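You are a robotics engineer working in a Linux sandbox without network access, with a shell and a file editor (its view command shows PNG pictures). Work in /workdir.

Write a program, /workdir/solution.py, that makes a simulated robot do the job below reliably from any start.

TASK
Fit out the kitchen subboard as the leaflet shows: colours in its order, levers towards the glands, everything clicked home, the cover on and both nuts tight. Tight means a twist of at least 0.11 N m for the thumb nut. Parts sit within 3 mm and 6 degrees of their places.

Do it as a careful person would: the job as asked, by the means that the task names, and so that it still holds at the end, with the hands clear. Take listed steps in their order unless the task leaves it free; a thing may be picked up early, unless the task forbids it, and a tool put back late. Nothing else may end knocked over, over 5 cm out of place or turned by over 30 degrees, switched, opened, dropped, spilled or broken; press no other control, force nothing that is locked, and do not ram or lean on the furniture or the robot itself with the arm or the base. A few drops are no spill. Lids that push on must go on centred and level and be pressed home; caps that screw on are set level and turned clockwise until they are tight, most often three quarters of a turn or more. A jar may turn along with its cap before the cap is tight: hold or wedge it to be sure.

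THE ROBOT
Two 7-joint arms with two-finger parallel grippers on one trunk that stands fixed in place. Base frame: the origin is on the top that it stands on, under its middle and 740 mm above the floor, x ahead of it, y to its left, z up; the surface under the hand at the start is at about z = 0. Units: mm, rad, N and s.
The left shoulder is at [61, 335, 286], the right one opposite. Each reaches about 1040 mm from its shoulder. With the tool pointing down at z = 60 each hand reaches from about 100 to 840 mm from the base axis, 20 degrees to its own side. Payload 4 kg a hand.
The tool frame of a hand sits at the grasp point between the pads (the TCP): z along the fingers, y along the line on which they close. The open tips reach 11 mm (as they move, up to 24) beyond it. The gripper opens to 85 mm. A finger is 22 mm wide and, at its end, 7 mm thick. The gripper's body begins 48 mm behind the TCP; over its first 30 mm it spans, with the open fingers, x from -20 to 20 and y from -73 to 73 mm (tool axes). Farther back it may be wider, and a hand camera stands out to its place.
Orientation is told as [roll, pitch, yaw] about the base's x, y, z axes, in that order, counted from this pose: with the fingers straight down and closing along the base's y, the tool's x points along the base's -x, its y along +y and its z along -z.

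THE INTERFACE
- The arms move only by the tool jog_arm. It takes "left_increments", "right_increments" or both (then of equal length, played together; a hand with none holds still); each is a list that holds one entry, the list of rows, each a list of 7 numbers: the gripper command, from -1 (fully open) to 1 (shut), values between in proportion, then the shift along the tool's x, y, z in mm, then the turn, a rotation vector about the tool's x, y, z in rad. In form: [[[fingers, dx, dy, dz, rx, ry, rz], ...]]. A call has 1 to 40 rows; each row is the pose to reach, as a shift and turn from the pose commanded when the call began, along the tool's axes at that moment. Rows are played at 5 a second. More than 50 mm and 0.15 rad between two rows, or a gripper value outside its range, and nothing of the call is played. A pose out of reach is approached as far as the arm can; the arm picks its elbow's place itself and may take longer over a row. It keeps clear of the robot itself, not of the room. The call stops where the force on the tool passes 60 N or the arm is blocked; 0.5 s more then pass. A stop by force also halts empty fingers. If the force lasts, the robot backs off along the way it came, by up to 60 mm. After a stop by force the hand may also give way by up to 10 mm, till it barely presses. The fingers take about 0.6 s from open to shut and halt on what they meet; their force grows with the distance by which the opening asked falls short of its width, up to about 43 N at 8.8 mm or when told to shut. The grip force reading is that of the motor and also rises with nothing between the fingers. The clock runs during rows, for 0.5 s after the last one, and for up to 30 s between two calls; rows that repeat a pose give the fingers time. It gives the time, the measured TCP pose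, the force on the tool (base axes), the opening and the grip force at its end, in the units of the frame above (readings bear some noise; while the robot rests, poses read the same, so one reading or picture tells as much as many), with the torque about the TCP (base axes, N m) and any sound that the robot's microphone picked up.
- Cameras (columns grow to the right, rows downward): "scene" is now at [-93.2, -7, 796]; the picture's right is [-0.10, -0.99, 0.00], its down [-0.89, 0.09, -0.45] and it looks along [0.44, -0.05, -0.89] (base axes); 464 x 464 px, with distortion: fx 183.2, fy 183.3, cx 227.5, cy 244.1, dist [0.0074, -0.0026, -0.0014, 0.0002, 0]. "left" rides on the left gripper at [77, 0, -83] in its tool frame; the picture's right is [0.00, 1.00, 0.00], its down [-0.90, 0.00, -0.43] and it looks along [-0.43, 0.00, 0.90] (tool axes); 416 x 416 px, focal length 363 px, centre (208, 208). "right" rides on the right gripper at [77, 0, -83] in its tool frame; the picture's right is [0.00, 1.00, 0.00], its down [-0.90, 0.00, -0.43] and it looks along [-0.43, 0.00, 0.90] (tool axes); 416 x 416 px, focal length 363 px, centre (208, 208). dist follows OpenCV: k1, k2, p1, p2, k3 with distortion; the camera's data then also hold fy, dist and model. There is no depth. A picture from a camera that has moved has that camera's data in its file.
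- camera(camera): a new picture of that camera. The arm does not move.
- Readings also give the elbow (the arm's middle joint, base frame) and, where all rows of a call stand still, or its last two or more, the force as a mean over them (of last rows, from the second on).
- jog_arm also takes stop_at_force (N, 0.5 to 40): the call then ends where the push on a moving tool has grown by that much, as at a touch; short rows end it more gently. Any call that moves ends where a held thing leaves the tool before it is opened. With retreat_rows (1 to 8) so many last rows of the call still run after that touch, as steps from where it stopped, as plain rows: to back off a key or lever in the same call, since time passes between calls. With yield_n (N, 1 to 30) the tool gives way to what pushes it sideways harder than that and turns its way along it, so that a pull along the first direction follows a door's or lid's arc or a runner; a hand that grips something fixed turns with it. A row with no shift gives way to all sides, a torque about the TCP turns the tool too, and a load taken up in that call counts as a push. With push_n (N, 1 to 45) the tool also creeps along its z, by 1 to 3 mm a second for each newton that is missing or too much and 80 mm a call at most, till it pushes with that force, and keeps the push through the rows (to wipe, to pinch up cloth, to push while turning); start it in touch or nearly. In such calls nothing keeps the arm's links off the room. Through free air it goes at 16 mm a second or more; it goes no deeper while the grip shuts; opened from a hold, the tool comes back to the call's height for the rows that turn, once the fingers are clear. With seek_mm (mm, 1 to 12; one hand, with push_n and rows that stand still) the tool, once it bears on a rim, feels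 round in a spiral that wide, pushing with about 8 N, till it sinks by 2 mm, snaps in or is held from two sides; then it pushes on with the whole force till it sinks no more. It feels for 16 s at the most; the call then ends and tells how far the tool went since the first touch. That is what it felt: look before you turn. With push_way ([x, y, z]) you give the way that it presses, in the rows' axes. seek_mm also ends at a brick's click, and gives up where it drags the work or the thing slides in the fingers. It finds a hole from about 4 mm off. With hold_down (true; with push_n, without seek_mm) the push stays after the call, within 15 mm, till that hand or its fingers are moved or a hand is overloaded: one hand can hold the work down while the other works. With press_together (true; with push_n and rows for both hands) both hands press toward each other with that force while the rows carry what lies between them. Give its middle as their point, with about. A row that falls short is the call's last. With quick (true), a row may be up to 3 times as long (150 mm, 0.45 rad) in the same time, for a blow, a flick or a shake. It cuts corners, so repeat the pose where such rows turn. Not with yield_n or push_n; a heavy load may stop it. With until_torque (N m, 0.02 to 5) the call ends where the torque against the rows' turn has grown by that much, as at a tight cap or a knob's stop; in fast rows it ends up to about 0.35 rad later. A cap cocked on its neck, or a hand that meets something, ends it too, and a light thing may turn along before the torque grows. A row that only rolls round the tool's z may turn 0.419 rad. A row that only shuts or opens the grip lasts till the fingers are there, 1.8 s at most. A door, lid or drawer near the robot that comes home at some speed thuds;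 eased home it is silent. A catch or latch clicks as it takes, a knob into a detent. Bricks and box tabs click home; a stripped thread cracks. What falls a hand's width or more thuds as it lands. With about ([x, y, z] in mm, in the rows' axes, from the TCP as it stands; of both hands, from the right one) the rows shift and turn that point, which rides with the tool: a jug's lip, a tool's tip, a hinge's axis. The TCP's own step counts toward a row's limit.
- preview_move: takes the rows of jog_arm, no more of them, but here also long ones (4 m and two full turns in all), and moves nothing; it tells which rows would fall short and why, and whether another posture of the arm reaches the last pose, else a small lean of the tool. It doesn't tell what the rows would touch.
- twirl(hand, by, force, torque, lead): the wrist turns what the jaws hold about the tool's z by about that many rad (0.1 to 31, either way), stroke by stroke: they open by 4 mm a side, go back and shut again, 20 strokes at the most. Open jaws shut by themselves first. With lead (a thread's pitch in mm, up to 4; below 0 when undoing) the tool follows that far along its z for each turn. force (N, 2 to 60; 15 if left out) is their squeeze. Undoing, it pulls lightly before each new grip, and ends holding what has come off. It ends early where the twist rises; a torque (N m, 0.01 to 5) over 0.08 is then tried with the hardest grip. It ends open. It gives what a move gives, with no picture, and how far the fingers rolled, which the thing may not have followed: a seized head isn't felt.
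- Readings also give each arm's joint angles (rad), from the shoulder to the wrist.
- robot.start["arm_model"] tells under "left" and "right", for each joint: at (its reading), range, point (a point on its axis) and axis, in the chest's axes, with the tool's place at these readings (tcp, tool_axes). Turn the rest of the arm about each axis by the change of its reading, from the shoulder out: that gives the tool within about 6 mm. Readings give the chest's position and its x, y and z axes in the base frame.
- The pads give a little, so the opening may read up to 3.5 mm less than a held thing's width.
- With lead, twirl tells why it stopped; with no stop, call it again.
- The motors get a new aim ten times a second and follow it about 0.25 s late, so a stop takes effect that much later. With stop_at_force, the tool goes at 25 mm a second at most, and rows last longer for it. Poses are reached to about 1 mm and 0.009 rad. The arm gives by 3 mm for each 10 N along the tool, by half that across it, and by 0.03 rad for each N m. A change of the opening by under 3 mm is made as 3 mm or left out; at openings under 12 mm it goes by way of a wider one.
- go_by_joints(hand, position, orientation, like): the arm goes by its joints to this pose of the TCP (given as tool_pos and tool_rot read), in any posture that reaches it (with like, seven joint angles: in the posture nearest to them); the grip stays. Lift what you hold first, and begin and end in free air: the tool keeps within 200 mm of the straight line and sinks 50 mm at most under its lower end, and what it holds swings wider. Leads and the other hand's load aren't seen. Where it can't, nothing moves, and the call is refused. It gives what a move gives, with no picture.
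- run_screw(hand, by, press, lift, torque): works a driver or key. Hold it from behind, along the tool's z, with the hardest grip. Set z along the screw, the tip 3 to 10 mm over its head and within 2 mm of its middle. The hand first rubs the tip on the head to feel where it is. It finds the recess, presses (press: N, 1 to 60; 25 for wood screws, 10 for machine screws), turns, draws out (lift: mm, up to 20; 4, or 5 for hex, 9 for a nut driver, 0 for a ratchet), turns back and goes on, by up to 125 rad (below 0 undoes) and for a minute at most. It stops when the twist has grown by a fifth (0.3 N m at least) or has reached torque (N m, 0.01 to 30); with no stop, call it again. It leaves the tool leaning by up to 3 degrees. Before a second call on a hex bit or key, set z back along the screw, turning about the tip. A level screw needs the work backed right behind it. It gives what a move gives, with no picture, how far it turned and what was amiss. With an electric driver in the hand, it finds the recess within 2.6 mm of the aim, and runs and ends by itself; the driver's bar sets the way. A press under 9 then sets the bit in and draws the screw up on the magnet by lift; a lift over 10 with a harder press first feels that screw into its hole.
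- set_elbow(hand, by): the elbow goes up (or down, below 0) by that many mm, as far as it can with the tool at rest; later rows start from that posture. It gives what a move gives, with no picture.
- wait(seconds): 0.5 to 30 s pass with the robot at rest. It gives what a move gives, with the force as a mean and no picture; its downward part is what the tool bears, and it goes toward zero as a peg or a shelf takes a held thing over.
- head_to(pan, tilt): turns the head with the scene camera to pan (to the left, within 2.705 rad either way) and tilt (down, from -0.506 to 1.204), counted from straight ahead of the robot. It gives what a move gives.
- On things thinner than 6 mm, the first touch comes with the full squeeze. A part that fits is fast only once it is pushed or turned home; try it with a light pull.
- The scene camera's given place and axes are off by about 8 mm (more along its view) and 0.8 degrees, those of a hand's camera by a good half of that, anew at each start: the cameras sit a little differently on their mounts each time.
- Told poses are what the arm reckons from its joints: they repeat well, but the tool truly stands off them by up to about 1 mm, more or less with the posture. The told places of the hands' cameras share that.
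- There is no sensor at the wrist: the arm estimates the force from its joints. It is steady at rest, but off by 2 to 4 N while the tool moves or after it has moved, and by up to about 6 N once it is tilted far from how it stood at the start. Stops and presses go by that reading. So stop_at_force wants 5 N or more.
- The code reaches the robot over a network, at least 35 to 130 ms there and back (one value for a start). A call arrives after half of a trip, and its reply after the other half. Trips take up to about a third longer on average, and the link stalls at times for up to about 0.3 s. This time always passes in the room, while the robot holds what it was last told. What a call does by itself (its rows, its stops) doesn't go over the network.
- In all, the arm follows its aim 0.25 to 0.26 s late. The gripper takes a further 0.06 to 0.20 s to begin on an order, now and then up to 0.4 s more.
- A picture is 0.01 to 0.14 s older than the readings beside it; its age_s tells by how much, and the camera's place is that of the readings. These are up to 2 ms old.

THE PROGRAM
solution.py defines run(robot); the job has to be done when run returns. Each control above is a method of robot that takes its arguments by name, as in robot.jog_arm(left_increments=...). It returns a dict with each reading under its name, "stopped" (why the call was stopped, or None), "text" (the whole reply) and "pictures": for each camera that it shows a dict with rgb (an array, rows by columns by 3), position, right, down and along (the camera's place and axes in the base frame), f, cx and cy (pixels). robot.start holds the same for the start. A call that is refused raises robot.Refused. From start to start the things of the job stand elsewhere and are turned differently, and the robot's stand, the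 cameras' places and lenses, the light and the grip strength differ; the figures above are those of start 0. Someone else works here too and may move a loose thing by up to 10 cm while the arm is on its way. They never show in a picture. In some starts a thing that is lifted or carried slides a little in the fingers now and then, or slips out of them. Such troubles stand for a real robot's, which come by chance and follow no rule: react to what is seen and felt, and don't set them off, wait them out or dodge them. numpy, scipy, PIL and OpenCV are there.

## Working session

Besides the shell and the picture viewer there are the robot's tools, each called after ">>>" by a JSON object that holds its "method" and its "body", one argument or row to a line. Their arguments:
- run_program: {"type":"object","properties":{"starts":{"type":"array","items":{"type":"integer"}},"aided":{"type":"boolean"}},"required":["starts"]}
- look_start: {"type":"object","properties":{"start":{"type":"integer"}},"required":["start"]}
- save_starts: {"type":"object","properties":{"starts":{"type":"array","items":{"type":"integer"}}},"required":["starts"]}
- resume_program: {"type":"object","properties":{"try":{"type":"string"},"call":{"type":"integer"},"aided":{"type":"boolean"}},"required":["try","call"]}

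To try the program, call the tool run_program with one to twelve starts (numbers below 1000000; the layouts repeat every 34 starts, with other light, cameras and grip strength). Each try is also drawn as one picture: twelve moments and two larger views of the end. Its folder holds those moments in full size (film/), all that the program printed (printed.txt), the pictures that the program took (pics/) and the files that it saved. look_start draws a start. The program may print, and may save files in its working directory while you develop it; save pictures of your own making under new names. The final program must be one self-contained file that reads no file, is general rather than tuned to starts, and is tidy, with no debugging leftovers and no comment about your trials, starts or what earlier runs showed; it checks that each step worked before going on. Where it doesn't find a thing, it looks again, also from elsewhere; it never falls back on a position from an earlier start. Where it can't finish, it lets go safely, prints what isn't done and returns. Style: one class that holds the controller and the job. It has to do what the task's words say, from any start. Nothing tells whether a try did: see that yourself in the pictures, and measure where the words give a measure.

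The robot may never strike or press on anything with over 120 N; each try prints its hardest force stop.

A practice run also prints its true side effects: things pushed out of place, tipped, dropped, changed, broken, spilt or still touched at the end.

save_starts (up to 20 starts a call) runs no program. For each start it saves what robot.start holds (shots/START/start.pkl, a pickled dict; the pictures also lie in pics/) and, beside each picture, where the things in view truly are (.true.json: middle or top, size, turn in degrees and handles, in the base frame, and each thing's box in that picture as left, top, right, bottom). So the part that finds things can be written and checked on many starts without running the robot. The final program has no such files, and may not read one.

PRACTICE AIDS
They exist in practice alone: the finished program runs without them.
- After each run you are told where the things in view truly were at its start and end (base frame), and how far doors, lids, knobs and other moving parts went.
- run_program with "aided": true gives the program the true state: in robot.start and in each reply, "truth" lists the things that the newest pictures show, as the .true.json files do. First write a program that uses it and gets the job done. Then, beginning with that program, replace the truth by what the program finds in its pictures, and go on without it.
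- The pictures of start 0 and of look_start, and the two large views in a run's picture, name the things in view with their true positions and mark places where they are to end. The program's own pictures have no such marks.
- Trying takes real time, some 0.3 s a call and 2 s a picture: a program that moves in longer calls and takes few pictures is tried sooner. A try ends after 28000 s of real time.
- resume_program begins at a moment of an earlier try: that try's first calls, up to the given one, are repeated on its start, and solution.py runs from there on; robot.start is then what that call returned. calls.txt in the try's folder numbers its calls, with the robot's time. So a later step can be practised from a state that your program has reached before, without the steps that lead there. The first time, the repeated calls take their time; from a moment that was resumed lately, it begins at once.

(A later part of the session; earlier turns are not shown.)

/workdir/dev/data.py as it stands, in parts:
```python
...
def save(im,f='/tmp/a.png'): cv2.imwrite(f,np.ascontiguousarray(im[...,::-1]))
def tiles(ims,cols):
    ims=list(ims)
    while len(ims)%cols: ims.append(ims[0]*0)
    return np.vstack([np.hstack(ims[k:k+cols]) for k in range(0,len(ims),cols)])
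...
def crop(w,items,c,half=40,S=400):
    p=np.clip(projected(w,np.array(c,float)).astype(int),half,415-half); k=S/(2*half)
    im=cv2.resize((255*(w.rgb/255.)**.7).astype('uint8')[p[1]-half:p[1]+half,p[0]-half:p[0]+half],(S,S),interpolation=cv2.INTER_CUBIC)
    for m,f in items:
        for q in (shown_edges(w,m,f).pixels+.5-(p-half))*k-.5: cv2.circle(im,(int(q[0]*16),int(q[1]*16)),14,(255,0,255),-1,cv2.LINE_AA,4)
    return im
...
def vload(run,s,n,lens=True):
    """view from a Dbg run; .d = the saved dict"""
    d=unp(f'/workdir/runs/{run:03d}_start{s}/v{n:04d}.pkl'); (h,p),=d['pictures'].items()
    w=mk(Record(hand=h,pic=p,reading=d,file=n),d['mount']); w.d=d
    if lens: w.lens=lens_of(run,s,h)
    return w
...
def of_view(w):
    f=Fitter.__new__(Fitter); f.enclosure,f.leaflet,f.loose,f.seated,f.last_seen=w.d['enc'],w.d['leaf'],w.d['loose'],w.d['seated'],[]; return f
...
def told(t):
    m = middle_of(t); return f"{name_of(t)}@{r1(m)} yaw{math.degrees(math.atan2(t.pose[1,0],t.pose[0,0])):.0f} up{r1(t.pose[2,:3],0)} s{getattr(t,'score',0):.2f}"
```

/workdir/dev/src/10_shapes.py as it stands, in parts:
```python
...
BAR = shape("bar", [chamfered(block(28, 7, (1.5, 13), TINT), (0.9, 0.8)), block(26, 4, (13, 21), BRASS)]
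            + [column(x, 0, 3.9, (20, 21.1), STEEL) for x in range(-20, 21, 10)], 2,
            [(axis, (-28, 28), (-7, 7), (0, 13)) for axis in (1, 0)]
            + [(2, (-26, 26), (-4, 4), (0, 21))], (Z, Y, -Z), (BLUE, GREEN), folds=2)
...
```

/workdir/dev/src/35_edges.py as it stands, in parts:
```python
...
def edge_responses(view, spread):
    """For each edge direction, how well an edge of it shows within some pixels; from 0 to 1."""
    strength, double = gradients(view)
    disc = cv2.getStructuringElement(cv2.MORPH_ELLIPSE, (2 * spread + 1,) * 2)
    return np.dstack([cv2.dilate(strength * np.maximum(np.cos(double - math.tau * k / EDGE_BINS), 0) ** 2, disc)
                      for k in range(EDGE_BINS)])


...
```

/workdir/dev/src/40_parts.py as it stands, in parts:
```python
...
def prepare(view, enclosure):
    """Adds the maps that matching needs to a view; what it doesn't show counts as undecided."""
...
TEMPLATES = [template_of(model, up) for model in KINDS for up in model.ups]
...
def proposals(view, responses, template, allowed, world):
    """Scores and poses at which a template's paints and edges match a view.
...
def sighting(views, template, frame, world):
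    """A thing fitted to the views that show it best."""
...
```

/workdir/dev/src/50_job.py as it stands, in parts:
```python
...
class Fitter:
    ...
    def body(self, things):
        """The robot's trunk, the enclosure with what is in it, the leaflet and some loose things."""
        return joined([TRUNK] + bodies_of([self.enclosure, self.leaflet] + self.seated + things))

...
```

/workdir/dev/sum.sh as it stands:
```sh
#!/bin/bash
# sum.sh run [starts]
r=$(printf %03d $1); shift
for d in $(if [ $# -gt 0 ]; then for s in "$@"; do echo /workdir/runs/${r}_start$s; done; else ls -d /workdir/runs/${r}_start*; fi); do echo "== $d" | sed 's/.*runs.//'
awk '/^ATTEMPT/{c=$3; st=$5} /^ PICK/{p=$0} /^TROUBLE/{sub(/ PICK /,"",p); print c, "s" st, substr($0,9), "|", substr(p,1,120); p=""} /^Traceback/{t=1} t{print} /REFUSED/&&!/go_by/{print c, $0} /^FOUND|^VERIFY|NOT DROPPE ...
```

View /tmp/b.png

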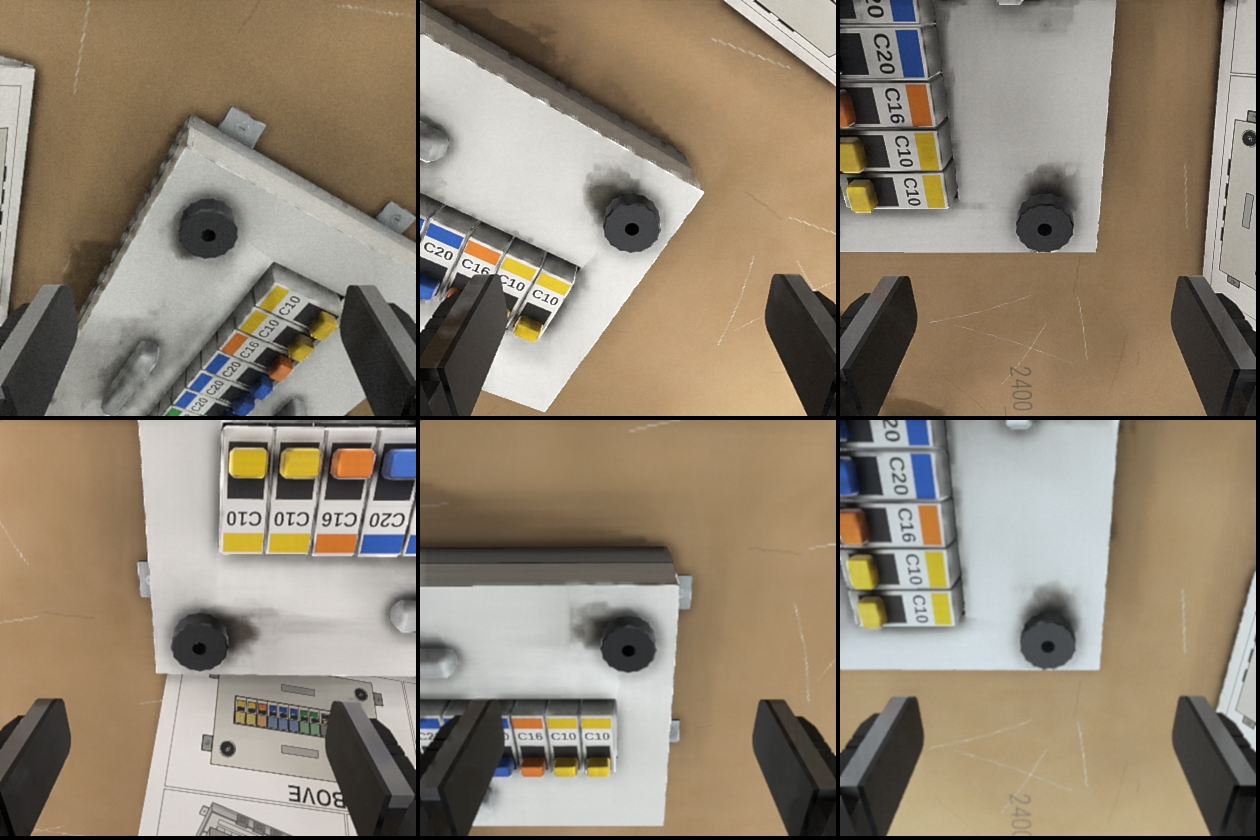

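>>> {"method": "run_program", "body": {
  "starts": [21,26,54,56,57,58,59,61],
  "aided": true
}}

```text
start 21: the program ran to its end; ended at 1877 s after 680 calls; force stops 0; side effects: none; picture: runs/031_start21/film.png
truly, at the start (base frame, mm): cable gland middle [185.0, -42.0, 10.0], turned 5.0 degrees; cable gland middle [203.0, 44.0, 10.0], turned 9.0 degrees; cable gland middle [224.0, 124.0, 10.0], turned 125.0 degrees; cable gland middle [320.0, -82.0, 10.0], turned -179.0 degrees; board cover middle [391.0, -274.0, 23.0], turned -72.0 degrees; red main switch middle [510.0, 560.0, 18.0], turned 120.0 degrees; black safety module middle [86.0, 489.0, 18.0], turned -18.0 degrees; green breaker middle [345.0, 416.0, 38.0], turned -92.0 degrees; green breaker middle [246.0, 354.0, 38.0], turned -77.0 degrees; blue breaker middle [436.0, 293.0, 38.0], turned -122.0 degrees; blue breaker middle [215.0, 463.0, 38.0], turned -123.0 degrees; blue breaker middle [437.0, 366.0, 38.0], turned -109.0 degrees; orange breaker middle [175.0, 230.0, 38.0], turned -78.0 degrees; yellow breaker middle [356.0, 461.0, 38.0], turned -92.0 degrees; yellow breaker middle [228.0, 403.0, 38.0], turned -96.0 degrees; end bracket middle [72.0, 214.0, 5.0], turned -163.0 degrees
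truly, at the end (base frame, mm): cable gland middle [239.0, 79.0, 20.0], turned -90.0 degrees; board cover middle [328.0, 100.0, 53.0], turned 90.0 degrees; red main switch middle [327.0, 190.0, 45.0], turned -90.0 degrees; black safety module middle [327.0, 154.0, 45.0], turned -90.0 degrees; green breaker middle [327.0, 109.0, 45.0], turned -90.0 degrees; green breaker middle [327.0, 127.0, 45.0], turned -90.0 degrees; blue breaker middle [327.0, 91.0, 45.0], turned -90.0 degrees; blue breaker middle [327.0, 55.0, 45.0], turned -90.0 degrees; blue breaker middle [327.0, 73.0, 45.0], turned -90.0 degrees; orange breaker middle [327.0, 37.0, 45.0], turned -90.0 degrees; yellow breaker middle [327.0, 19.0, 45.0], turned -90.0 degrees; yellow breaker middle [327.0, 1.0, 45.0], turned -90.0 degrees; thumb nut middle [391.0, -16.0, 70.0], turned 105.0 degrees; thumb nut middle [263.0, 216.0, 70.0], turned 16.0 degrees
left 0 troubles 0 calls 680 pictures 144 real 2355 cpu 223

start 26: the program ran to its end; ended at 1912 s after 696 calls; force stops 0; side effects: none; picture: runs/031_start26/film.png
truly, at the start (base frame, mm): cable gland middle [251.0, -319.0, 10.0], turned 83.0 degrees; cable gland middle [86.0, -43.0, 10.0], turned 107.0 degrees; cable gland middle [422.0, -276.0, 10.0], turned -169.0 degrees; cable gland middle [343.0, 56.0, 10.0], turned 52.0 degrees; board cover middle [306.0, -478.0, 23.0], turned -17.0 degrees; red main switch middle [432.0, 361.0, 18.0], turned 132.0 degrees; black safety module middle [336.0, 416.0, 18.0], turned 94.0 degrees; green breaker middle [337.0, 215.0, 38.0], turned -103.0 degrees; green breaker middle [104.0, 85.0, 38.0], turned -50.0 degrees; blue breaker middle [362.0, 109.0, 38.0], turned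 -108.0 degrees; blue breaker middle [162.0, 253.0, 38.0], turned -94.0 degrees; blue breaker middle [447.0, 175.0, 38.0], turned -70.0 degrees; orange breaker middle [225.0, 110.0, 38.0], turned -87.0 degrees; yellow breaker middle [372.0, 269.0, 38.0], turned -91.0 degrees; yellow breaker middle [218.0, 158.0, 38.0], turned -84.0 degrees; end bracket middle [453.0, -140.0, 5.0], turned -156.0 degrees
truly, at the end (base frame, mm): cable gland middle [239.0, -121.0, 20.0], turned 90.0 degrees; cable gland middle [239.0, -163.0, 20.0], turned -89.0 degrees; board cover middle [328.0, -100.0, 53.0], turned 90.0 degrees; red main switch middle [327.0, -10.0, 45.0], turned -90.0 degrees; black safety module middle [327.0, -46.0, 45.0], turned -90.0 degrees; green breaker middle [327.0, -73.0, 45.0], turned -90.0 degrees; green breaker middle [327.0, -91.0, 45.0], turned -90.0 degrees; blue breaker middle [327.0, -127.0, 45.0], turned -89.0 degrees; blue breaker middle [327.0, -145.0, 45.0], turned -90.0 degrees; blue breaker middle [327.0, -109.0, 45.0], turned -89.0 degrees; orange breaker middle [327.0, -163.0, 45.0], turned -90.0 degrees; yellow breaker middle [327.0, -181.0, 45.0], turned -90.0 degrees; yellow breaker middle [327.0, -199.0, 45.0], turned -90.0 degrees; thumb nut middle [391.0, -216.0, 70.0], turned 107.0 degrees; thumb nut middle [263.0, 16.0, 70.0], turned 76.0 degrees
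left 0 troubles 1 calls 696 pictures 156 real 2330 cpu 172

start 54: the program ran to its end; ended at 483 s after 162 calls; force stops 0; side effects: wb neutral is still touched; picture: runs/031_start54/film.png
truly, at the start (base frame, mm): cable gland middle [205.0, -106.0, 10.0], turned 154.0 degrees; cable gland middle [204.0, 132.0, 10.0], turned -106.0 degrees; cable gland middle [100.0, -5.0, 10.0], turned 143.0 degrees; cable gland middle [348.0, -112.0, 10.0], turned -171.0 degrees; board cover middle [340.0, -345.0, 23.0], turned 74.0 degrees; red main switch middle [354.0, 599.0, 18.0], turned -65.0 degrees; black safety module middle [94.0, 496.0, 18.0], turned -82.0 degrees; green breaker middle [354.0, 422.0, 38.0], turned -89.0 degrees; green breaker middle [192.0, 336.0, 38.0], turned -93.0 degrees; blue breaker middle [355.0, 278.0, 38.0], turned -79.0 degrees; blue breaker middle [218.0, 463.0, 38.0], turned -85.0 degrees; blue breaker middle [345.0, 323.0, 38.0], turned -96.0 degrees; orange breaker middle [166.0, 202.0, 38.0], turned -79.0 degrees; yellow breaker middle [324.0, 490.0, 38.0], turned -71.0 degrees; yellow breaker middle [163.0, 381.0, 38.0], turned -82.0 degrees; end bracket middle [502.0, 538.0, 5.0], turned -108.0 degrees
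truly, at the end (base frame, mm): cable gland middle [205.0, -106.0, 10.0], turned 154.0 degrees; cable gland middle [204.0, 132.0, 10.0], turned -106.0 degrees; cable gland middle [100.0, -5.0, 10.0], turned 143.0 degrees; cable gland middle [348.0, -112.0, 10.0], turned -171.0 degrees; board cover middle [340.0, -345.0, 23.0], turned 74.0 degrees; red main switch middle [354.0, 599.0, 18.0], turned -65.0 degrees; black safety module middle [94.0, 496.0, 18.0], turned -82.0 degrees; green breaker middle [192.0, 336.0, 38.0], turned -93.0 degrees; orange breaker middle [166.0, 202.0, 38.0], turned -79.0 degrees; yellow breaker middle [324.0, 490.0, 38.0], turned -71.0 degrees; yellow breaker middle [163.0, 381.0, 38.0], turned -82.0 degrees; end bracket middle [502.0, 538.0, 5.0], turned -108.0 degrees; blue neutral bar middle [429.0, -121.0, 11.0], turned -90.0 degrees; green earth bar middle [625.0, 527.0, 7.0], turned 86.0 degrees; thumb nut middle [130.0, 76.0, 8.0], turned -1.0 degrees; thumb nut middle [118.0, -60.0, 8.0], turned -93.0 degrees
left 20 troubles 7 calls 162 pictures 42 real 629 cpu 105

start 56: the program ran to its end; ended at 1892 s after 740 calls; force stops 0; side effects: none; picture: runs/031_start56/film.png
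truly, at the start (base frame, mm): cable gland middle [352.0, 410.0, 10.0], turned -161.0 degrees; cable gland middle [119.0, -77.0, 10.0], turned -134.0 degrees; cable gland middle [183.0, 107.0, 10.0], turned -128.0 degrees; cable gland middle [81.0, -38.0, 10.0], turned 87.0 degrees; board cover middle [402.0, -435.0, 23.0], turned -114.0 degrees; red main switch middle [458.0, 345.0, 18.0], turned 127.0 degrees; green breaker middle [346.0, 299.0, 38.0], turned -92.0 degrees; green breaker middle [111.0, 152.0, 38.0], turned -115.0 degrees; blue breaker middle [344.0, 202.0, 38.0], turned -74.0 degrees; blue breaker middle [240.0, 344.0, 38.0], turned -94.0 degrees; blue breaker middle [345.0, 258.0, 38.0], turned -81.0 degrees; orange breaker middle [225.0, 182.0, 38.0], turned -89.0 degrees; yellow breaker middle [349.0, 339.0, 38.0], turned -86.0 degrees; yellow breaker middle [153.0, 279.0, 38.0], turned -103.0 degrees; end bracket middle [438.0, 234.0, 5.0], turned 167.0 degrees; blue neutral bar middle [579.0, 395.0, 7.0], turned -64.0 degrees
truly, at the end (base frame, mm): cable gland middle [239.0, -63.0, 20.0], turned 90.0 degrees; board cover middle [328.0, 1.0, 53.0], turned -90.0 degrees; red main switch middle [327.0, 90.0, 45.0], turned -90.0 degrees; black safety module middle [327.0, 54.0, 45.0], turned -90.0 degrees; green breaker middle [327.0, 27.0, 45.0], turned -90.0 degrees; green breaker middle [327.0, 9.0, 45.0], turned -90.0 degrees; blue breaker middle [327.0, -9.0, 45.0], turned -90.0 degrees; blue breaker middle [327.0, -45.0, 45.0], turned -90.0 degrees; blue breaker middle [327.0, -27.0, 45.0], turned -90.0 degrees; orange breaker middle [327.0, -63.0, 45.0], turned -90.0 degrees; yellow breaker middle [327.0, -81.0, 45.0], turned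 -90.0 degrees; yellow breaker middle [327.0, -99.0, 45.0], turned -90.0 degrees; thumb nut middle [263.0, 116.0, 70.0], turned 148.0 degrees; thumb nut middle [391.0, -116.0, 70.0], turned 153.0 degrees
left 0 troubles 3 calls 736 pictures 149 real 2376 cpu 197

start 57: the program ran to its end; ended at 1878 s after 699 calls; force stops 0; side effects: none; picture: runs/031_start57/film.png
truly, at the start (base frame, mm): cable gland middle [178.0, 328.0, 10.0], turned 117.0 degrees; cable gland middle [437.0, 449.0, 10.0], turned 29.0 degrees; cable gland middle [173.0, 157.0, 10.0], turned 44.0 degrees; board cover middle [157.0, -160.0, 23.0], turned -42.0 degrees; red main switch middle [397.0, 652.0, 18.0], turned -136.0 degrees; black safety module middle [651.0, 652.0, 18.0], turned -118.0 degrees; green breaker middle [615.0, 450.0, 38.0], turned -136.0 degrees; green breaker middle [348.0, 503.0, 38.0], turned -157.0 degrees; blue breaker middle [554.0, 360.0, 38.0], turned -153.0 degrees; blue breaker middle [545.0, 608.0, 38.0], turned -118.0 degrees; blue breaker middle [543.0, 440.0, 38.0], turned -138.0 degrees; orange breaker middle [407.0, 523.0, 38.0], turned -137.0 degrees; yellow breaker middle [670.0, 451.0, 38.0], turned -126.0 degrees; yellow breaker middle [530.0, 524.0, 38.0], turned -152.0 degrees; end bracket middle [828.0, 417.0, 5.0], turned 75.0 degrees; blue neutral bar middle [691.0, 368.0, 7.0], turned 50.0 degrees
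truly, at the end (base frame, mm): board cover middle [373.0, 263.0, 53.0], turned -135.0 degrees; red main switch middle [436.0, 327.0, 45.0], turned -135.0 degrees; black safety module middle [411.0, 302.0, 45.0], turned -135.0 degrees; green breaker middle [392.0, 283.0, 45.0], turned -135.0 degrees; green breaker middle [379.0, 270.0, 45.0], turned -135.0 degrees; blue breaker middle [354.0, 245.0, 45.0], turned -135.0 degrees; blue breaker middle [366.0, 257.0, 45.0], turned -135.0 degrees; blue breaker middle [341.0, 232.0, 45.0], turned -135.0 degrees; orange breaker middle [328.0, 219.0, 45.0], turned -135.0 degrees; yellow breaker middle [315.0, 206.0, 45.0], turned -135.0 degrees; yellow breaker middle [303.0, 194.0, 45.0], turned -135.0 degrees; thumb nut middle [409.0, 391.0, 70.0], turned -8.0 degrees; thumb nut middle [336.0, 136.0, 70.0], turned 145.0 degrees
left 0 troubles 1 calls 698 pictures 154 real 2381 cpu 197

start 58: the program ran to its end; ended at 2155 s after 821 calls; force stops 0; side effects: none; picture: runs/031_start58/film.png
truly, at the start (base frame, mm): cable gland middle [435.0, -321.0, 10.0], turned -68.0 degrees; cable gland middle [128.0, -126.0, 10.0], turned 121.0 degrees; board cover middle [376.0, -492.0, 23.0], turned 10.0 degrees; red main switch middle [348.0, 316.0, 38.0], turned -82.0 degrees; black safety module middle [175.0, 355.0, 18.0], turned 21.0 degrees; green breaker middle [363.0, 211.0, 38.0], turned -80.0 degrees; green breaker middle [116.0, 56.0, 38.0], turned -106.0 degrees; blue breaker middle [363.0, 78.0, 38.0], turned -95.0 degrees; blue breaker middle [106.0, 192.0, 38.0], turned -86.0 degrees; blue breaker middle [352.0, 140.0, 38.0], turned -68.0 degrees; orange breaker middle [212.0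, 143.0, 38.0], turned -115.0 degrees; yellow breaker middle [329.0, 255.0, 38.0], turned -86.0 degrees; yellow breaker middle [248.0, 207.0, 38.0], turned -89.0 degrees; end bracket middle [481.0, 236.0, 5.0], turned -135.0 degrees; blue neutral bar middle [388.0, 378.0, 7.0], turned -1.0 degrees; green earth bar middle [580.0, 333.0, 7.0], turned -80.0 degrees
truly, at the end (base frame, mm): cable gland middle [239.0, -163.0, 20.0], turned 90.0 degrees; cable gland middle [239.0, -121.0, 20.0], turned 90.0 degrees; board cover middle [328.0, -100.0, 53.0], turned 90.0 degrees; red main switch middle [327.0, -10.0, 45.0], turned -90.0 degrees; black safety module middle [327.0, -46.0, 45.0], turned -90.0 degrees; green breaker middle [327.0, -73.0, 45.0], turned -90.0 degrees; green breaker middle [327.0, -91.0, 45.0], turned -90.0 degrees; blue breaker middle [327.0, -109.0, 45.0], turned -90.0 degrees; blue breaker middle [327.0, -145.0, 45.0], turned -90.0 degrees; blue breaker middle [327.0, -127.0, 45.0], turned -90.0 degrees; orange breaker middle [327.0, -163.0, 45.0], turned -90.0 degrees; yellow breaker middle [327.0, -199.0, 45.0], turned -90.0 degrees; yellow breaker middle [327.0, -181.0, 45.0], turned -90.0 degrees; thumb nut middle [263.0, 16.0, 70.0], turned 151.0 degrees; thumb nut middle [391.0, -216.0, 70.0], turned 77.0 degrees
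left 0 troubles 6 calls 821 pictures 176 real 2656 cpu 216

start 59: the program ran to its end; ended at 1789 s after 665 calls; force stops 0; side effects: none; picture: runs/031_start59/film.png
truly, at the start (base frame, mm): cable gland middle [493.0, -64.0, 10.0], turned -156.0 degrees; cable gland middle [222.0, -344.0, 10.0], turned 141.0 degrees; cable gland middle [343.0, -101.0, 10.0], turned -39.0 degrees; cable gland middle [156.0, -238.0, 10.0], turned 83.0 degrees; board cover middle [228.0, -672.0, 23.0], turned 37.0 degrees; red main switch middle [467.0, 23.0, 18.0], turned -13.0 degrees; black safety module middle [534.0, 129.0, 18.0], turned 7.0 degrees; green breaker middle [361.0, 15.0, 38.0], turned -94.0 degrees; green breaker middle [113.0, -72.0, 38.0], turned -56.0 degrees; blue breaker middle [424.0, -126.0, 38.0], turned -107.0 degrees; blue breaker middle [118.0, 40.0, 38.0], turned -103.0 degrees; blue breaker middle [287.0, -40.0, 38.0], turned -88.0 degrees; orange breaker middle [172.0, -180.0, 38.0], turned -98.0 degrees; yellow breaker middle [293.0, 86.0, 38.0], turned -105.0 degrees; yellow breaker middle [230.0, -85.0, 38.0], turned -91.0 degrees; end bracket middle [420.0, 165.0, 5.0], turned 32.0 degrees
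truly, at the end (base frame, mm): cable gland middle [238.0, -237.0, 20.0], turned 90.0 degrees; cable gland middle [239.0, -279.0, 20.0], turned -90.0 degrees; cable gland middle [238.0, -321.0, 20.0], turned 90.0 degrees; board cover middle [327.0, -300.0, 53.0], turned 90.0 degrees; red main switch middle [327.0, -210.0, 45.0], turned -90.0 degrees; black safety module middle [327.0, -246.0, 45.0], turned -90.0 degrees; green breaker middle [327.0, -273.0, 45.0], turned -90.0 degrees; green breaker middle [327.0, -291.0, 45.0], turned -90.0 degrees; blue breaker middle [327.0, -309.0, 45.0], turned -90.0 degrees; blue breaker middle [327.0, -345.0, 45.0], turned -90.0 degrees; blue breaker middle [327.0, -327.0, 45.0], turned -90.0 degrees; orange breaker middle [327.0, -363.0, 45.0], turned -90.0 degrees; yellow breaker middle [327.0, -381.0, 45.0], turned -90.0 degrees; yellow breaker middle [327.0, -399.0, 45.0], turned -90.0 degrees; end bracket middle [327.0, -413.0, 24.0], turned 91.0 degrees; thumb nut middle [263.0, -184.0, 70.0], turned 100.0 degrees
left 0 troubles 0 calls 665 pictures 147 real 2227 cpu 170

start 61: the program ran to its end; ended at 1764 s after 674 calls; force stops 0; side effects: none; picture: runs/031_start61/film.png
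truly, at the start (base frame, mm): cable gland middle [219.0, -401.0, 10.0], turned -5.0 degrees; cable gland middle [382.0, -382.0, 10.0], turned -111.0 degrees; cable gland middle [384.0, -431.0, 10.0], turned -109.0 degrees; cable gland middle [290.0, -45.0, 10.0], turned -72.0 degrees; board cover middle [240.0, -608.0, 23.0], turned -78.0 degrees; red main switch middle [110.0, 149.0, 18.0], turned -165.0 degrees; black safety module middle [532.0, 110.0, 18.0], turned -54.0 degrees; green breaker middle [361.0, 104.0, 38.0], turned -96.0 degrees; green breaker middle [239.0, 35.0, 38.0], turned -93.0 degrees; blue breaker middle [374.0, 15.0, 38.0], turned -96.0 degrees; blue breaker middle [221.0, 194.0, 38.0], turned -120.0 degrees; blue breaker middle [406.0, 62.0, 38.0], turned -95.0 degrees; orange breaker middle [157.0, -43.0, 38.0], turned -104.0 degrees; yellow breaker middle [362.0, 189.0, 38.0], turned -72.0 degrees; yellow breaker middle [216.0, 93.0, 38.0], turned -101.0 degrees; end bracket middle [457.0, 253.0, 5.0], turned 176.0 degrees
truly, at the end (base frame, mm): cable gland middle [239.0, -263.0, 20.0], turned 91.0 degrees; cable gland middle [238.0, -179.0, 20.0], turned -90.0 degrees; cable gland middle [239.0, -221.0, 20.0], turned -90.0 degrees; cable gland middle [239.0, -137.0, 20.0], turned -90.0 degrees; board cover middle [328.0, -199.0, 53.0], turned -90.0 degrees; red main switch middle [327.0, -110.0, 45.0], turned -90.0 degrees; black safety module middle [327.0, -146.0, 45.0], turned -90.0 degrees; green breaker middle [327.0, -173.0, 45.0], turned -90.0 degrees; green breaker middle [327.0, -191.0, 45.0], turned -90.0 degrees; blue breaker middle [327.0, -209.0, 45.0], turned -90.0 degrees; blue breaker middle [327.0, -245.0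, 45.0], turned -90.0 degrees; blue breaker middle [327.0, -227.0, 45.0], turned -90.0 degrees; orange breaker middle [327.0, -263.0, 45.0], turned -90.0 degrees; yellow breaker middle [327.0, -281.0, 45.0], turned -90.0 degrees; yellow breaker middle [327.0, -299.0, 45.0], turned -90.0 degrees; thumb nut middle [391.0, -316.0, 70.0], turned 170.0 degrees
left 0 troubles 3 calls 674 pictures 152 real 2179 cpu 175
```

```bash
cd /workdir; ls -d runs/030* 2>/dev/null; dev/sum.sh 31 | cut -c1-230; sed -n '/^ATTEMPT/,$p' runs/031_start54/log.txt | sed -e 's/\.0\b//g' -e 's/, /,/g' | cut -c1-190 | head -150
```

```text
031_start21
   FOUND 1 views ['gland@[547,-159,10] yaw89 up[0,0,1] s0.61'] 
031_start26
435 s12 the blue breaker couldn't be taken as planned | right blue breaker@[162,253,37.9] yaw-93 up[0,0,1] s0.51 w45 tilt 22>23 cost 48 open 61 SEAT
031_start54
101 s0 the blue bar wasn't where it had been | right blue bar@[586,-280,10.6] yaw60 up[0,0,1] s1.00 w14 tilt 0>0 cost 13 open 30 SEAT
   FOUND 1 views ['blue bar@[588,-282,10.5] yaw59 up[0,0,1] s0.47'] 
111 s0 the blue bar slipped out | right blue bar@[588,-282,10.5] yaw59 up[0,0,1] s0.47 w14 tilt 0>0 cost 11 open 30 SEAT
   FOUND 1 views ['blue bar@[601,-217.4,7] yaw87 up[0,1,0] s0.59'] 
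123 s0 the blue bar wasn't where it had been | right blue bar@[601,-217.4,7] yaw87 up[0,1,0] s0.59 w21 tilt 3>3 cost 44 open 37 to [417,-115,9]
125 s0 the blue bar wasn't where it had been | left blue bar@[596,-214,10.5] yaw-93 up[0,0,-1] s0.59 w56 tilt 53>38 cost 66 open 72 to [256,-120,
133 s0 the blue bar wasn't where it had been | right blue bar@[600.7,-217,7] yaw88 up[0,1,0] s0.70 w21 tilt 3>3 cost 46 open 37 to [417,-115,9]
140 s0 something is in the way on the table | left blue bar@[597,-213.5,10.5] yaw-93 up[0,0,-1] s0.70 w56 tilt 53>38 cost 66 open 72 to [256,-120,
140 s0 something is in the way on the table | 
031_start56
114 s1 the arm didn't get where it should | right green bar@[427,-219.5,7] yaw0 up[0,1,0] s1.00 w56 tilt 30>60 cost 131 open 72 to [-14,260,2
255 s6 the red module didn't go in | left red module@[456,345,17.6] yaw-51 up[1,0,0] s0.69 w45 tilt 60>30 cost 53 open 61 SEAT
   FOUND 1 views ['red module@[545,381,38] yaw-90 up[0,0,1] s0.66'] 
601 s16 the fingers missed the end bracket | right end bracket@[437,234,4.9] yaw-72 up[1,0,0] s0.61 w52 tilt 37>52 cost 64 open 68 to [266,260,2.
   FOUND 1 views ['end bracket@[481,263,5] yaw-20 up[1,0,0] s0.65'] 
031_start57
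298 s6 the fingers missed the red module | left red module@[230,37,17.8] yaw-120 up[1,0,0] s1.00 w45 tilt 45>45 cost 60 open 61 to [289,660,2
   FOUND 1 views ['red module@[235,-20,17.8] yaw-143 up[1,0,0] s0.71'] 
031_start58
76 s0 the fingers missed the blue bar | right blue bar@[346,-319,7] yaw30 up[0,1,0] s1.00 w56 tilt 30>60 cost 73 open 72 to [587,-360,2
   FOUND 1 views ['blue bar@[402,-352,7] yaw31 up[0,1,0] s0.55'] 
241 s4 the gland slipped out | left gland@[170,-140,10.1] yaw158 up[0,0,1] s0.57 w11 tilt 0>0 cost 5 open 27 SEAT
   FOUND 3 views ['gland@[178,-247,10] yaw69 up[0,0,-1] s0.45'] 
364 s7 the black module slipped out | left black module@[174.8,355,17.6] yaw-180 up[1,0,0] s0.58 w45 tilt 60>30 cost 54 open 61 SEAT
   FOUND 1 views ['black module@[202,368,17.8] yaw15 up[1,0,0] s0.57'] 
377 s7 the black module didn't go in | left black module@[202,368,17.8] yaw15 up[1,0,0] s0.57 w45 tilt 60>30 cost 53 open 61 SEAT
   FOUND 3 views ['black module@[387,399,38] yaw-60 up[0,0,1] s0.48'] 
675 s16 the end bracket slipped out | right end bracket@[480,235,5] yaw31 up[1,0,0] s0.63 w52 tilt 30>60 cost 69 open 68 to [307,200,2
   FOUND 1 views ['end bracket@[480,237.6,5] yaw83 up[1,0,0] s0.58'] 
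   VERIFY 724 end bracket True 1
777 s19 the thumb nut couldn't be taken as planned | left thumb nut@[180,-384,7.9] yaw27 up[0,0,1] s0.55 w25 tilt 15>15 cost 26 open 41 to [387,160,2]
031_start59
031_start61
62 s0 the blue bar slipped out | left blue bar@[546,260,10.6] yaw90 up[0,0,1] s1.00 w14 tilt 0>0 cost 13 open 30 SEAT
   FOUND 1 views ['blue bar@[556,255,10.6] yaw78 up[0,0,1] s0.43'] 
201 s5 the gland wasn't where it had been | right gland@[218,-400,9.7] yaw-5 up[0,0,-1] s0.52 w28 tilt 30>60 cost 83 open 44 to [467,-430,8]
   VERIFY 564 end bracket True 1
566 s17 the cover slipped out | right cover@[240,-608.1,22.8] yaw102 up[0,0,1] s0.66 w10 tilt 0>0 cost 5 open 26 SEAT
   FOUND 1 views ['cover@[373,-511,22.9] yaw98 up[0,0,1] s0.69','gland@[388,-355,14] yaw133 up[1,0,0] s0.39'] 
ATTEMPT call 63 step 0 blue bar t201 cpu 71
 PICK right blue bar@[67.2,177.1,7] yaw-107 up[-0,1,0] s0.63 w21 tilt 8>8 cost 37 open 37 to [516,-115,9]
   64 t209 l go_  {'dq': 0.04} -> [328,688.9,365.4] F [0,0,0] w 85.2
   65 t213 l go_  {'dq': 0.06} -> [36.4,613.9,339.7] F [0,0,1] w 85.2
   66 t216 r go_  {'dq': 0.07} -> [366.7,-532,284.2] F [-0,-0,0] w 85.2
   67 t220 r go_  {'dq': 0.02} -> [446.2,-122.9,215.6] F [-0,1,0] w 85.2
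   68 t223 r go_  {'dq': 0.03} -> [61.9,161.2,136.6] F [-1,0,0] w 85.2
   69 picture right
    again blue bar@[67.2,177.4,7] yaw-107 up[-0,1,0] s0.72 shift [0,0.4,0]
   70 t226 r jog 2r [0,0,0]  -> [62.2,160.9,136.3] F [-1,0,0] w 37.6
   71 t232 r jog 7r [0.4,0.4,110.2] {'stop_at_force': 10} -> [67.2,175,26.8] F [1,1,-0] w 37.6
   72 t233 r jog 2r [0,0,0]  -> [67.2,175,27.1] F [1,1,0] w 21.2
   73 picture right
    measure shift [0.11,0,-0] turn [0,-0,0] support 0.87
   74 t235 r jog 7r [0.9,-0.6,-116.1]  -> [62.1,160.8,142.4] F [0,0,-1] w 21.2
   75 t239 r go_  {'dq': 0.03} -> [324.4,83.6,134.7] F [-0,1,-1] w 20.8
   76 t244 r go_  {'dq': 0.02} -> [507.9,-122.2,132] F [-0,1,-0] w 20.8
   77 picture right
    measure shift [0,0,0] turn [0,0,0] support 0.86
   78 t249 r jog 7r [-12.4,-0.3,96.4] {'stop_at_force': 10} -> [507.4,-122.4,35.1] F [-0,0,1] w 20.8
   79 t250 r jog 2r [-2.2,0.1,15.9] {'stop_at_force': 7} -> [508,-122.3,27.1] F [-0,-1,2] w 20.8 stopped=stopped in row 2 (right hand): the force on the tool changed by as much as was asked;
    over [0.05,-1.67,-0.15] [-0.1,-0.1,-0.3]
   80 t252 r jog 2r [0,0,0]  -> [508,-122.3,27.1] F [-0,-1,2] w 36.8
   81 t253 r jog 5r [8.5,-0.4,-103.5]  -> [510.8,-127.4,130.8] F [0,0,-1] w 36.8
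ATTEMPT call 81 step 0 blue bar t253 cpu 76
 PICK left blue bar@[506.5,-120.2,7] yaw-60 up[-0,1,0] s1.00 w56 tilt 52>38 cost 69 open 72 to [586,-280,2]
   82 t259 r go_  {'dq': 0.01} -> [389.9,-557.3,255.5] F [-0,1,0] w 36.8
   83 t262 r go_  {'dq': 0.06} -> [36.5,-613.7,340.1] F [-0,1,0] w 36.8
   84 t265 l go_  {'dq': 0.09} -> [233.6,559.5,339.8] F [-2,1,1] w 85.2
   85 t268 l go_  {'dq': 0.17} -> [344.7,385.2,340] F [0,2,-0] w 85.2
   86 t271 l go_  {'dq': 0.02} -> [514.6,214.8,259.9] F [-2,-1,1] w 85.2
   87 t274 l go_  {'dq': 0.04} -> [464.6,-145.1,125.9] F [-2,1,3] w 85.2
   88 picture left
    again blue bar@[506.4,-120.1,7] yaw-60 up[-0,1,-0] s1.00 shift [-0.1,0.1,0]
   89 t275 l jog 2r [0,0,0]  -> [464.7,-144.7,126.1] F [-2,1,3] w 72.4
   90 t281 l jog 7r [-60.3,-0.5,91.2] {'stop_at_force': 10} -> [495,-126.4,22.5] F [-3,-0,-0] w 72.4
   91 t283 l jog 2r [0,0,0]  -> [494.9,-126.5,22.8] F [-3,-0,0] w 56
   92 picture left
    measure shift [0.5,-0.04,0] turn [0,-0,-0] support 0.69
   93 t286 l jog 7r [83.3,0.1,-63.9]  -> [494.7,-126.3,128] F [-4,0,0] w 56
   94 t291 l go_  {'dq': 0.01} -> [513.5,-176.9,132.5] F [-2,-0,2] w 56
   95 t296 l go_  {'dq': 0.01} -> [535.5,-231.7,132.1] F [-2,1,0] w 56
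   96 t301 l go_  {'dq': 0.05} -> [572.8,-272.7,128.7] F [-0,4,1] w 56
   97 picture left
    measure shift [-0,-0,0] turn [-0,-0,-0] support 0.65
   98 t306 l jog 7r [59,0.1,76.8] {'stop_at_force': 10} -> [572.5,-272.4,31.8] F [-1,2,1] w 56
   99 t308 l jog 2r [9.6,-0,12.8] {'stop_at_force': 7} -> [573.6,-274.1,24] F [-1,2,2] w 56 stopped=stopped in row 2 (left hand): the force on the tool changed by as much as was asked; the c
    over [-0.96,-1.38,-1.69] [-0.7,0,-0.3]
   100 t309 l jog 2r [0,0,0]  -> [573.6,-273.9,23.9] F [-2,2,2] w 72.8
   101 t311 l jog 6r [-41.7,0.7,-99.1]  -> [549.3,-258.5,127.7] F [-1,2,2] w 72.8
ATTEMPT call 101 step 0 blue bar t311 cpu 80
 PICK right blue bar@[586.1,-280.4,10.6] yaw60 up[0,0,1] s1.00 w14 tilt 0>0 cost 13 open 30 SEAT
   102 t312 r jog 2r [0,0,0]  -> [36.7,-613.9,340] F [-0,1,0] w 84.8
   103 t315 l go_  {'dq': 0.02} -> [546.9,-264,347.1] F [-2,2,1] w 72.8
   104 t318 l go_  {'dq': 0.01} -> [681.1,323.4,358.8] F [-2,-0,1] w 72.8
   105 t322 l go_  {'dq': 0.02} -> [360.8,670.4,356.4] F [-0,2,2] w 72.8
   106 t325 l go_  {'dq': 0.06} -> [36.5,613.8,340.2] F [-2,1,2] w 72.8
   107 t329 r go_  {'dq': 0.01} -> [362.2,-623.6,259.5] F [-1,1,0] w 84.8
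   108 t333 r go_  {'dq': 0.04} -> [586.2,-280.1,128.8] F [1,1,-0] w 84.8
   109 picture right
    lost blue bar@[586.1,-280.4,10.6] yaw60 up[0,0,1] s1.00
TROUBLE the blue bar wasn't where it had been
SEARCH call 109 ['blue bar'] [[586,-280,11]]
   110 t335 r go_  {'dq': 0.06} -> [505.5,-377.5,326.7] F [1,1,0] w 84.8
   111 picture right
    new blue bar@[588.4,-282.6,10.5] yaw59 up[-0,-0,1] s0.47
FOUND 1 views ['blue bar@[588.4,-282.6,10.5] yaw59 up[-0,-0,1] s0.47'] missing []
ATTEMPT call 111 step 0 blue bar t335 cpu 81
 PICK right blue bar@[588.4,-282.6,10.5] yaw59 up[-0,-0,1] s0.47 w14 tilt 0>0 cost 11 open 30 SEAT
   112 t339 r go_  {'dq': 0.03} -> [588.5,-282,129.5] F [-0,-1,1] w 84.8
   113 picture right
    again blue bar@[587,-281.8,10.5] yaw60 up[0,-0,1] s0.75 shift [-1.5,0.8,-0]
   114 t341 r jog 2r [0,0,0]  -> [588.5,-282.2,129.9] F [-0,-1,1] w 30.4
   115 t346 r jog 6r [0.6,1.5,98.2] {'stop_at_force': 10} -> [586.7,-282.1,31.1] F [0,1,0] w 30.4
   116 t347 r jog 2r [0,0,0]  -> [586.7,-282.1,31.3] F [-0,1,0] w 14
   117 picture right
    measure shift [0.18,0.16,0] turn [-0,-0,0] support 0.74
   118 t350 r jog 7r [-0.3,-0,-105.1]  -> [587,-282.2,136.8] F [0,0,-1] w 14
   119 t352 r go_  {'dq': 0.98} -> [583,-209.2,144.6] F [0,3,-0] w 0 stopped=stopped (right hand): the held thing left the tool; the commanded pose is now the measured one heard=thud
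TROUBLE the blue bar slipped out
SEARCH call 120 ['blue bar'] [[583,-212,145]]
   121 t355 r jog 2r [0,0,0]  -> [583.3,-211.5,145.1] F [1,1,0] w 85.2
   122 t357 r go_  {'dq': 0.03} -> [529.5,-165.1,332.8] F [-1,-0,-1] w 85.2
   123 picture right
    new blue bar@[601,-217.4,7] yaw87 up[0,1,0] s0.59
FOUND 1 views ['blue bar@[601,-217.4,7] yaw87 up[0,1,0] s0.59'] missing []
ATTEMPT call 123 step 0 blue bar t357 cpu 84
 PICK right blue bar@[601,-217.4,7] yaw87 up[0,1,0] s0.59 w21 tilt 3>3 cost 44 open 37 to [417,-115,9]
   124 t372 r go_  {'dq': 0.01} -> [600.6,-213.9,130.3] F [0,2,0] w 85.2
   125 picture right
    again blue bar@[596.9,-214.1,10.5] yaw-93 up[-0,-0,-1] s0.59 shift [-4.2,3.3,3.5]
TROUBLE the blue bar wasn't where it had been
ATTEMPT call 125 step 0 blue bar t372 cpu 87
 PICK left blue bar@[596.9,-214.1,10.5] yaw-93 up[-0,-0,-1] s0.59 w56 tilt 53>38 cost 66 open 72 to [256,-120,9]
   126 t377 l jog 2r [0,0,0]  -> [36.6,614,340.2] F [-1,2,2] w 85.2
   127 t381 r go_  {'dq': 0.02} -> [382.8,-616.7,265.8] F [0,1,0] w 85.2
   128 t384 r go_  {'dq': 0.05} -> [36.2,-613.2,340.5] F [1,0,-1] w 85.2
   129 t387 l go_  {'dq': 0.03} -> [321.8,677.7,345.5] F [-1,1,2] w 85.2
   130 t391 l go_  {'dq': 0.01} -> [648.4,369.6,349.7] F [-1,0,1] w 85.2
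   131 t394 l go_  {'dq': 0.02} -> [543.5,-217.3,344.7] F [-3,1,1] w 85.2
   132 t396 l go_  {'dq': 0.04} -> [545.7,-211.4,126.2] F [-2,-0,1] w 85.2
   133 picture left
    again blue bar@[600.7,-217,7] yaw88 up[-0,1,0] s0.70 shift [3.8,-2.9,-3.5]
TROUBLE the blue bar wasn't where it had been
ATTEMPT call 133 step 0 blue bar t396 cpu 92
 PICK right blue bar@[600.7,-217,7] yaw88 up[-0,1,0] s0.70 w21 tilt 3>3 cost 46 open 37 to [417,-115,9]
   134 t403 l go_  {'dq': 0.01} -> [543.7,-217,346.3] F [-1,1,2] w 85.2
   135 t407 l go_  {'dq': 0} -> [645.8,372.3,349.3] F [-0,0,1] w 85.2
   136 t410 l go_  {'dq': 0.02} -> [316.4,676.6,345] F [-1,0,1] w 85.2
   137 t413 l go_  {'dq': 0.07} -> [36.7,613.3,339.9] F [0,1,1] w 85.2
   138 t416 r go_  {'dq': 0.01} -> [387.4,-615.4,264.1] F [-0,0,-1] w 85.2
   139 t419 r go_  {'dq': 0.01} -> [600.6,-213,129.6] F [0,-0,-0] w 85.2
   140 picture right
    again blue bar@[597,-213.5,10.5] yaw-93 up[-0,-0,-1] s0.70 shift [-3.7,3.5,3.5]
TROUBLE the blue bar wasn't where it had been
ATTEMPT call 140 step 0 blue bar t419 cpu 96
 PICK left blue bar@[597,-213.5,10.5] yaw-93 up[-0,-0,-1] s0.70 w56 tilt 53>38 cost 66 open 72 to [256,-120,9]
   141 t427 r go_  {'dq': 0.02} -> [383.1,-617.3,265.5] F [1,1,-1] w 85.2
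   142 t430 r go_  {'dq': 0.18} -> [35.8,-613.6,339.5] F [-0,0,2] w 85.2
   143 t433 l go_  {'dq': 0.04} -> [321,677.6,344.9] F [-2,0,2] w 85.2
   144 t436 l go_  {'dq': 0.01} -> [647.7,369.7,349.6] F [-2,0,1] w 85.2
   145 t439 l go_  {'dq': 0.02} -> [543.4,-216.3,344.5] F [-2,2,1] w 85.2
   146 t442 l go_  {'dq': 0.03} -> [545.4,-211.5,125.3] F [-2,2,2] w 85.2
   147 picture left
    again blue bar@[594.2,-216.6,10.5] yaw-92 up[-0,-0,-1] s0.70 shift [-2.7,-3.1,-0]
   148 t443 l jog 2r [0,0,0]  -> [545.4,-211.3,125.9] F [-2,1,2] w 72.4
   149 t449 l jog 7r [-60.1,3.3,88.3] {'stop_at_force': 10} -> [579.1,-215.7,24.8] F [-2,0,2] w 72.4
   150 t451 l jog 2r [0,0,0]  -> [579,-215.8,24.9] F [-1,0,2] w 56
   151 picture left
    measure shift [0.3,0,-0] turn [0,-0,-0] support 0.63
   152 t453 l jog 7r [82.8,0,-63.8]  -> [578.6,-215.7,128.5] F [-2,2,1] w 56
   153 t460 l go_  {'dq': 0} -> [344.2,-186.6,132.5] F [-2,0,1] w 56
   154 t464 l go_  {'dq': 0.04} -> [253.1,-118.9,127.5] F [-1,1,0] w 56
   155 picture left
    measure shift [0,0,0] turn [-0,-0,0] support 0.69
   156 t469 l jog 7r [59.7,-1,76.7] {'stop_at_force': 10} -> [252.8,-119.9,32.2] F [-3,2,6] w 56
   157 t470 l jog 2r [11.2,0.3,13.9] {'stop_at_force': 7} -> [252.6,-120.1,32.3] F [-1,1,1] w 56 stopped=stopped in row 1 (left hand): the force on the tool changed by as much as was asked; 
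    over [-0.54,7.95,0.08] [0.1,-0,-0.2]
TROUBLE something is in the way on the table
   158 t472 l jog 5r [-57.9,0.1,-75.7]  -> [252,-120.2,127.3] F [-1,1,1] w 56
   159 t477 l go_  {'dq': 0.01} -> [413.1,-119.8,127] F [-1,1,2] w 56
   160 picture left
    measure shift [0,-0,-0] turn [0,0,0] support 0.59
   161 t482 l jog 7r [59.4,-0.3,76.3] {'stop_at_force': 10} -> [412.2,-120.1,32] F [-0,-0,5] w 56
   162 t483 l jog 2r [10,0,13.1] {'stop_at_force': 7} -> [411.7,-120.7,32.3] F [-1,2,3] w 56 stopped=stopped in row 1 (left hand): the force on the tool changed by as much as was asked; the 
    over [-0.74,7.96,-0.8] [0,-0.2,-0.1]
TROUBLE something is in the way on the table
```

```bash
cd /workdir/dev; export OMP_NUM_THREADS=1; cat > t_bar.py <<'E'
from data import *
ims=[]
for n in (109,123,125,133,140,147):
    w=vload(31,54,n); f=of_view(w); prepare(w,f.enclosure.pose)
    T=[t for t in w.d['truth'] if 'neutral' in t['name']]; c=T[0]['centre'] if T else (600,-217,7)
    print(n,w.hand,T and {k:T[0][k] for k in ('centre','tilt')})
    res=[]
    resp=edge_responses(w, round(max(2, 2 * w.focal[0] / w.camera[2, 3]))); resp[w.hidden]=.5
    for t in TEMPLATES:
        if t.model is not BAR: continue
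        S=[sighting([w],t,fr,f.body([])) for s,fr in proposals(w,resp,t,lambda p:np.linalg.norm((p-c)[:,:2],axis=1)<45,f.body([]))]
        if S: b=max(S,key=lambda x:x.score); res.append(b); print('   ',told(b),'usual',t.usual)
    ims.append(crop(w,[(BAR,max(res,key=lambda x:x.score).pose)] if res else [],c,70,400))
save(tiles(ims,3))
E
python3 t_bar.py | sed 's/\.0\b//g;s/, /,/g'
```

```text
109 right []
123 right []
    blue bar@[606.7,-218,10.5] yaw87 up[0,-0,1] s0.20 usual 1
    blue bar@[601,-217.4,7] yaw87 up[0,1,0] s0.59 usual 1
    blue bar@[596.1,-217,10.6] yaw-93 up[0,-0,-1] s0.34 usual 0.8
125 right []
    blue bar@[601.3,-205,7] yaw87 up[-0,1,0] s0.18 usual 1
    blue bar@[596.9,-214.1,10.5] yaw-93 up[-0,-0,-1] s0.37 usual 0.8
133 left []
    blue bar@[603.8,-217.6,10.5] yaw88 up[-0,0,1] s0.11 usual 1
    blue bar@[600.7,-217,7] yaw88 up[-0,1,0] s0.70 usual 1
    blue bar@[594.6,-216.5,10.5] yaw-92 up[-0,-0,-1] s0.32 usual 0.8
140 right []
    blue bar@[601.2,-208.2,7] yaw87 up[-0,1,0] s0.18 usual 1
    blue bar@[597,-213.5,10.5] yaw-93 up[-0,-0,-1] s0.37 usual 0.8
147 left []
    blue bar@[601,-217.2,7] yaw85 up[0,1,0] s0.32 usual 1
    blue bar@[594.2,-216.6,10.5] yaw-92 up[-0,-0,-1] s0.30 usual 0.8
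```

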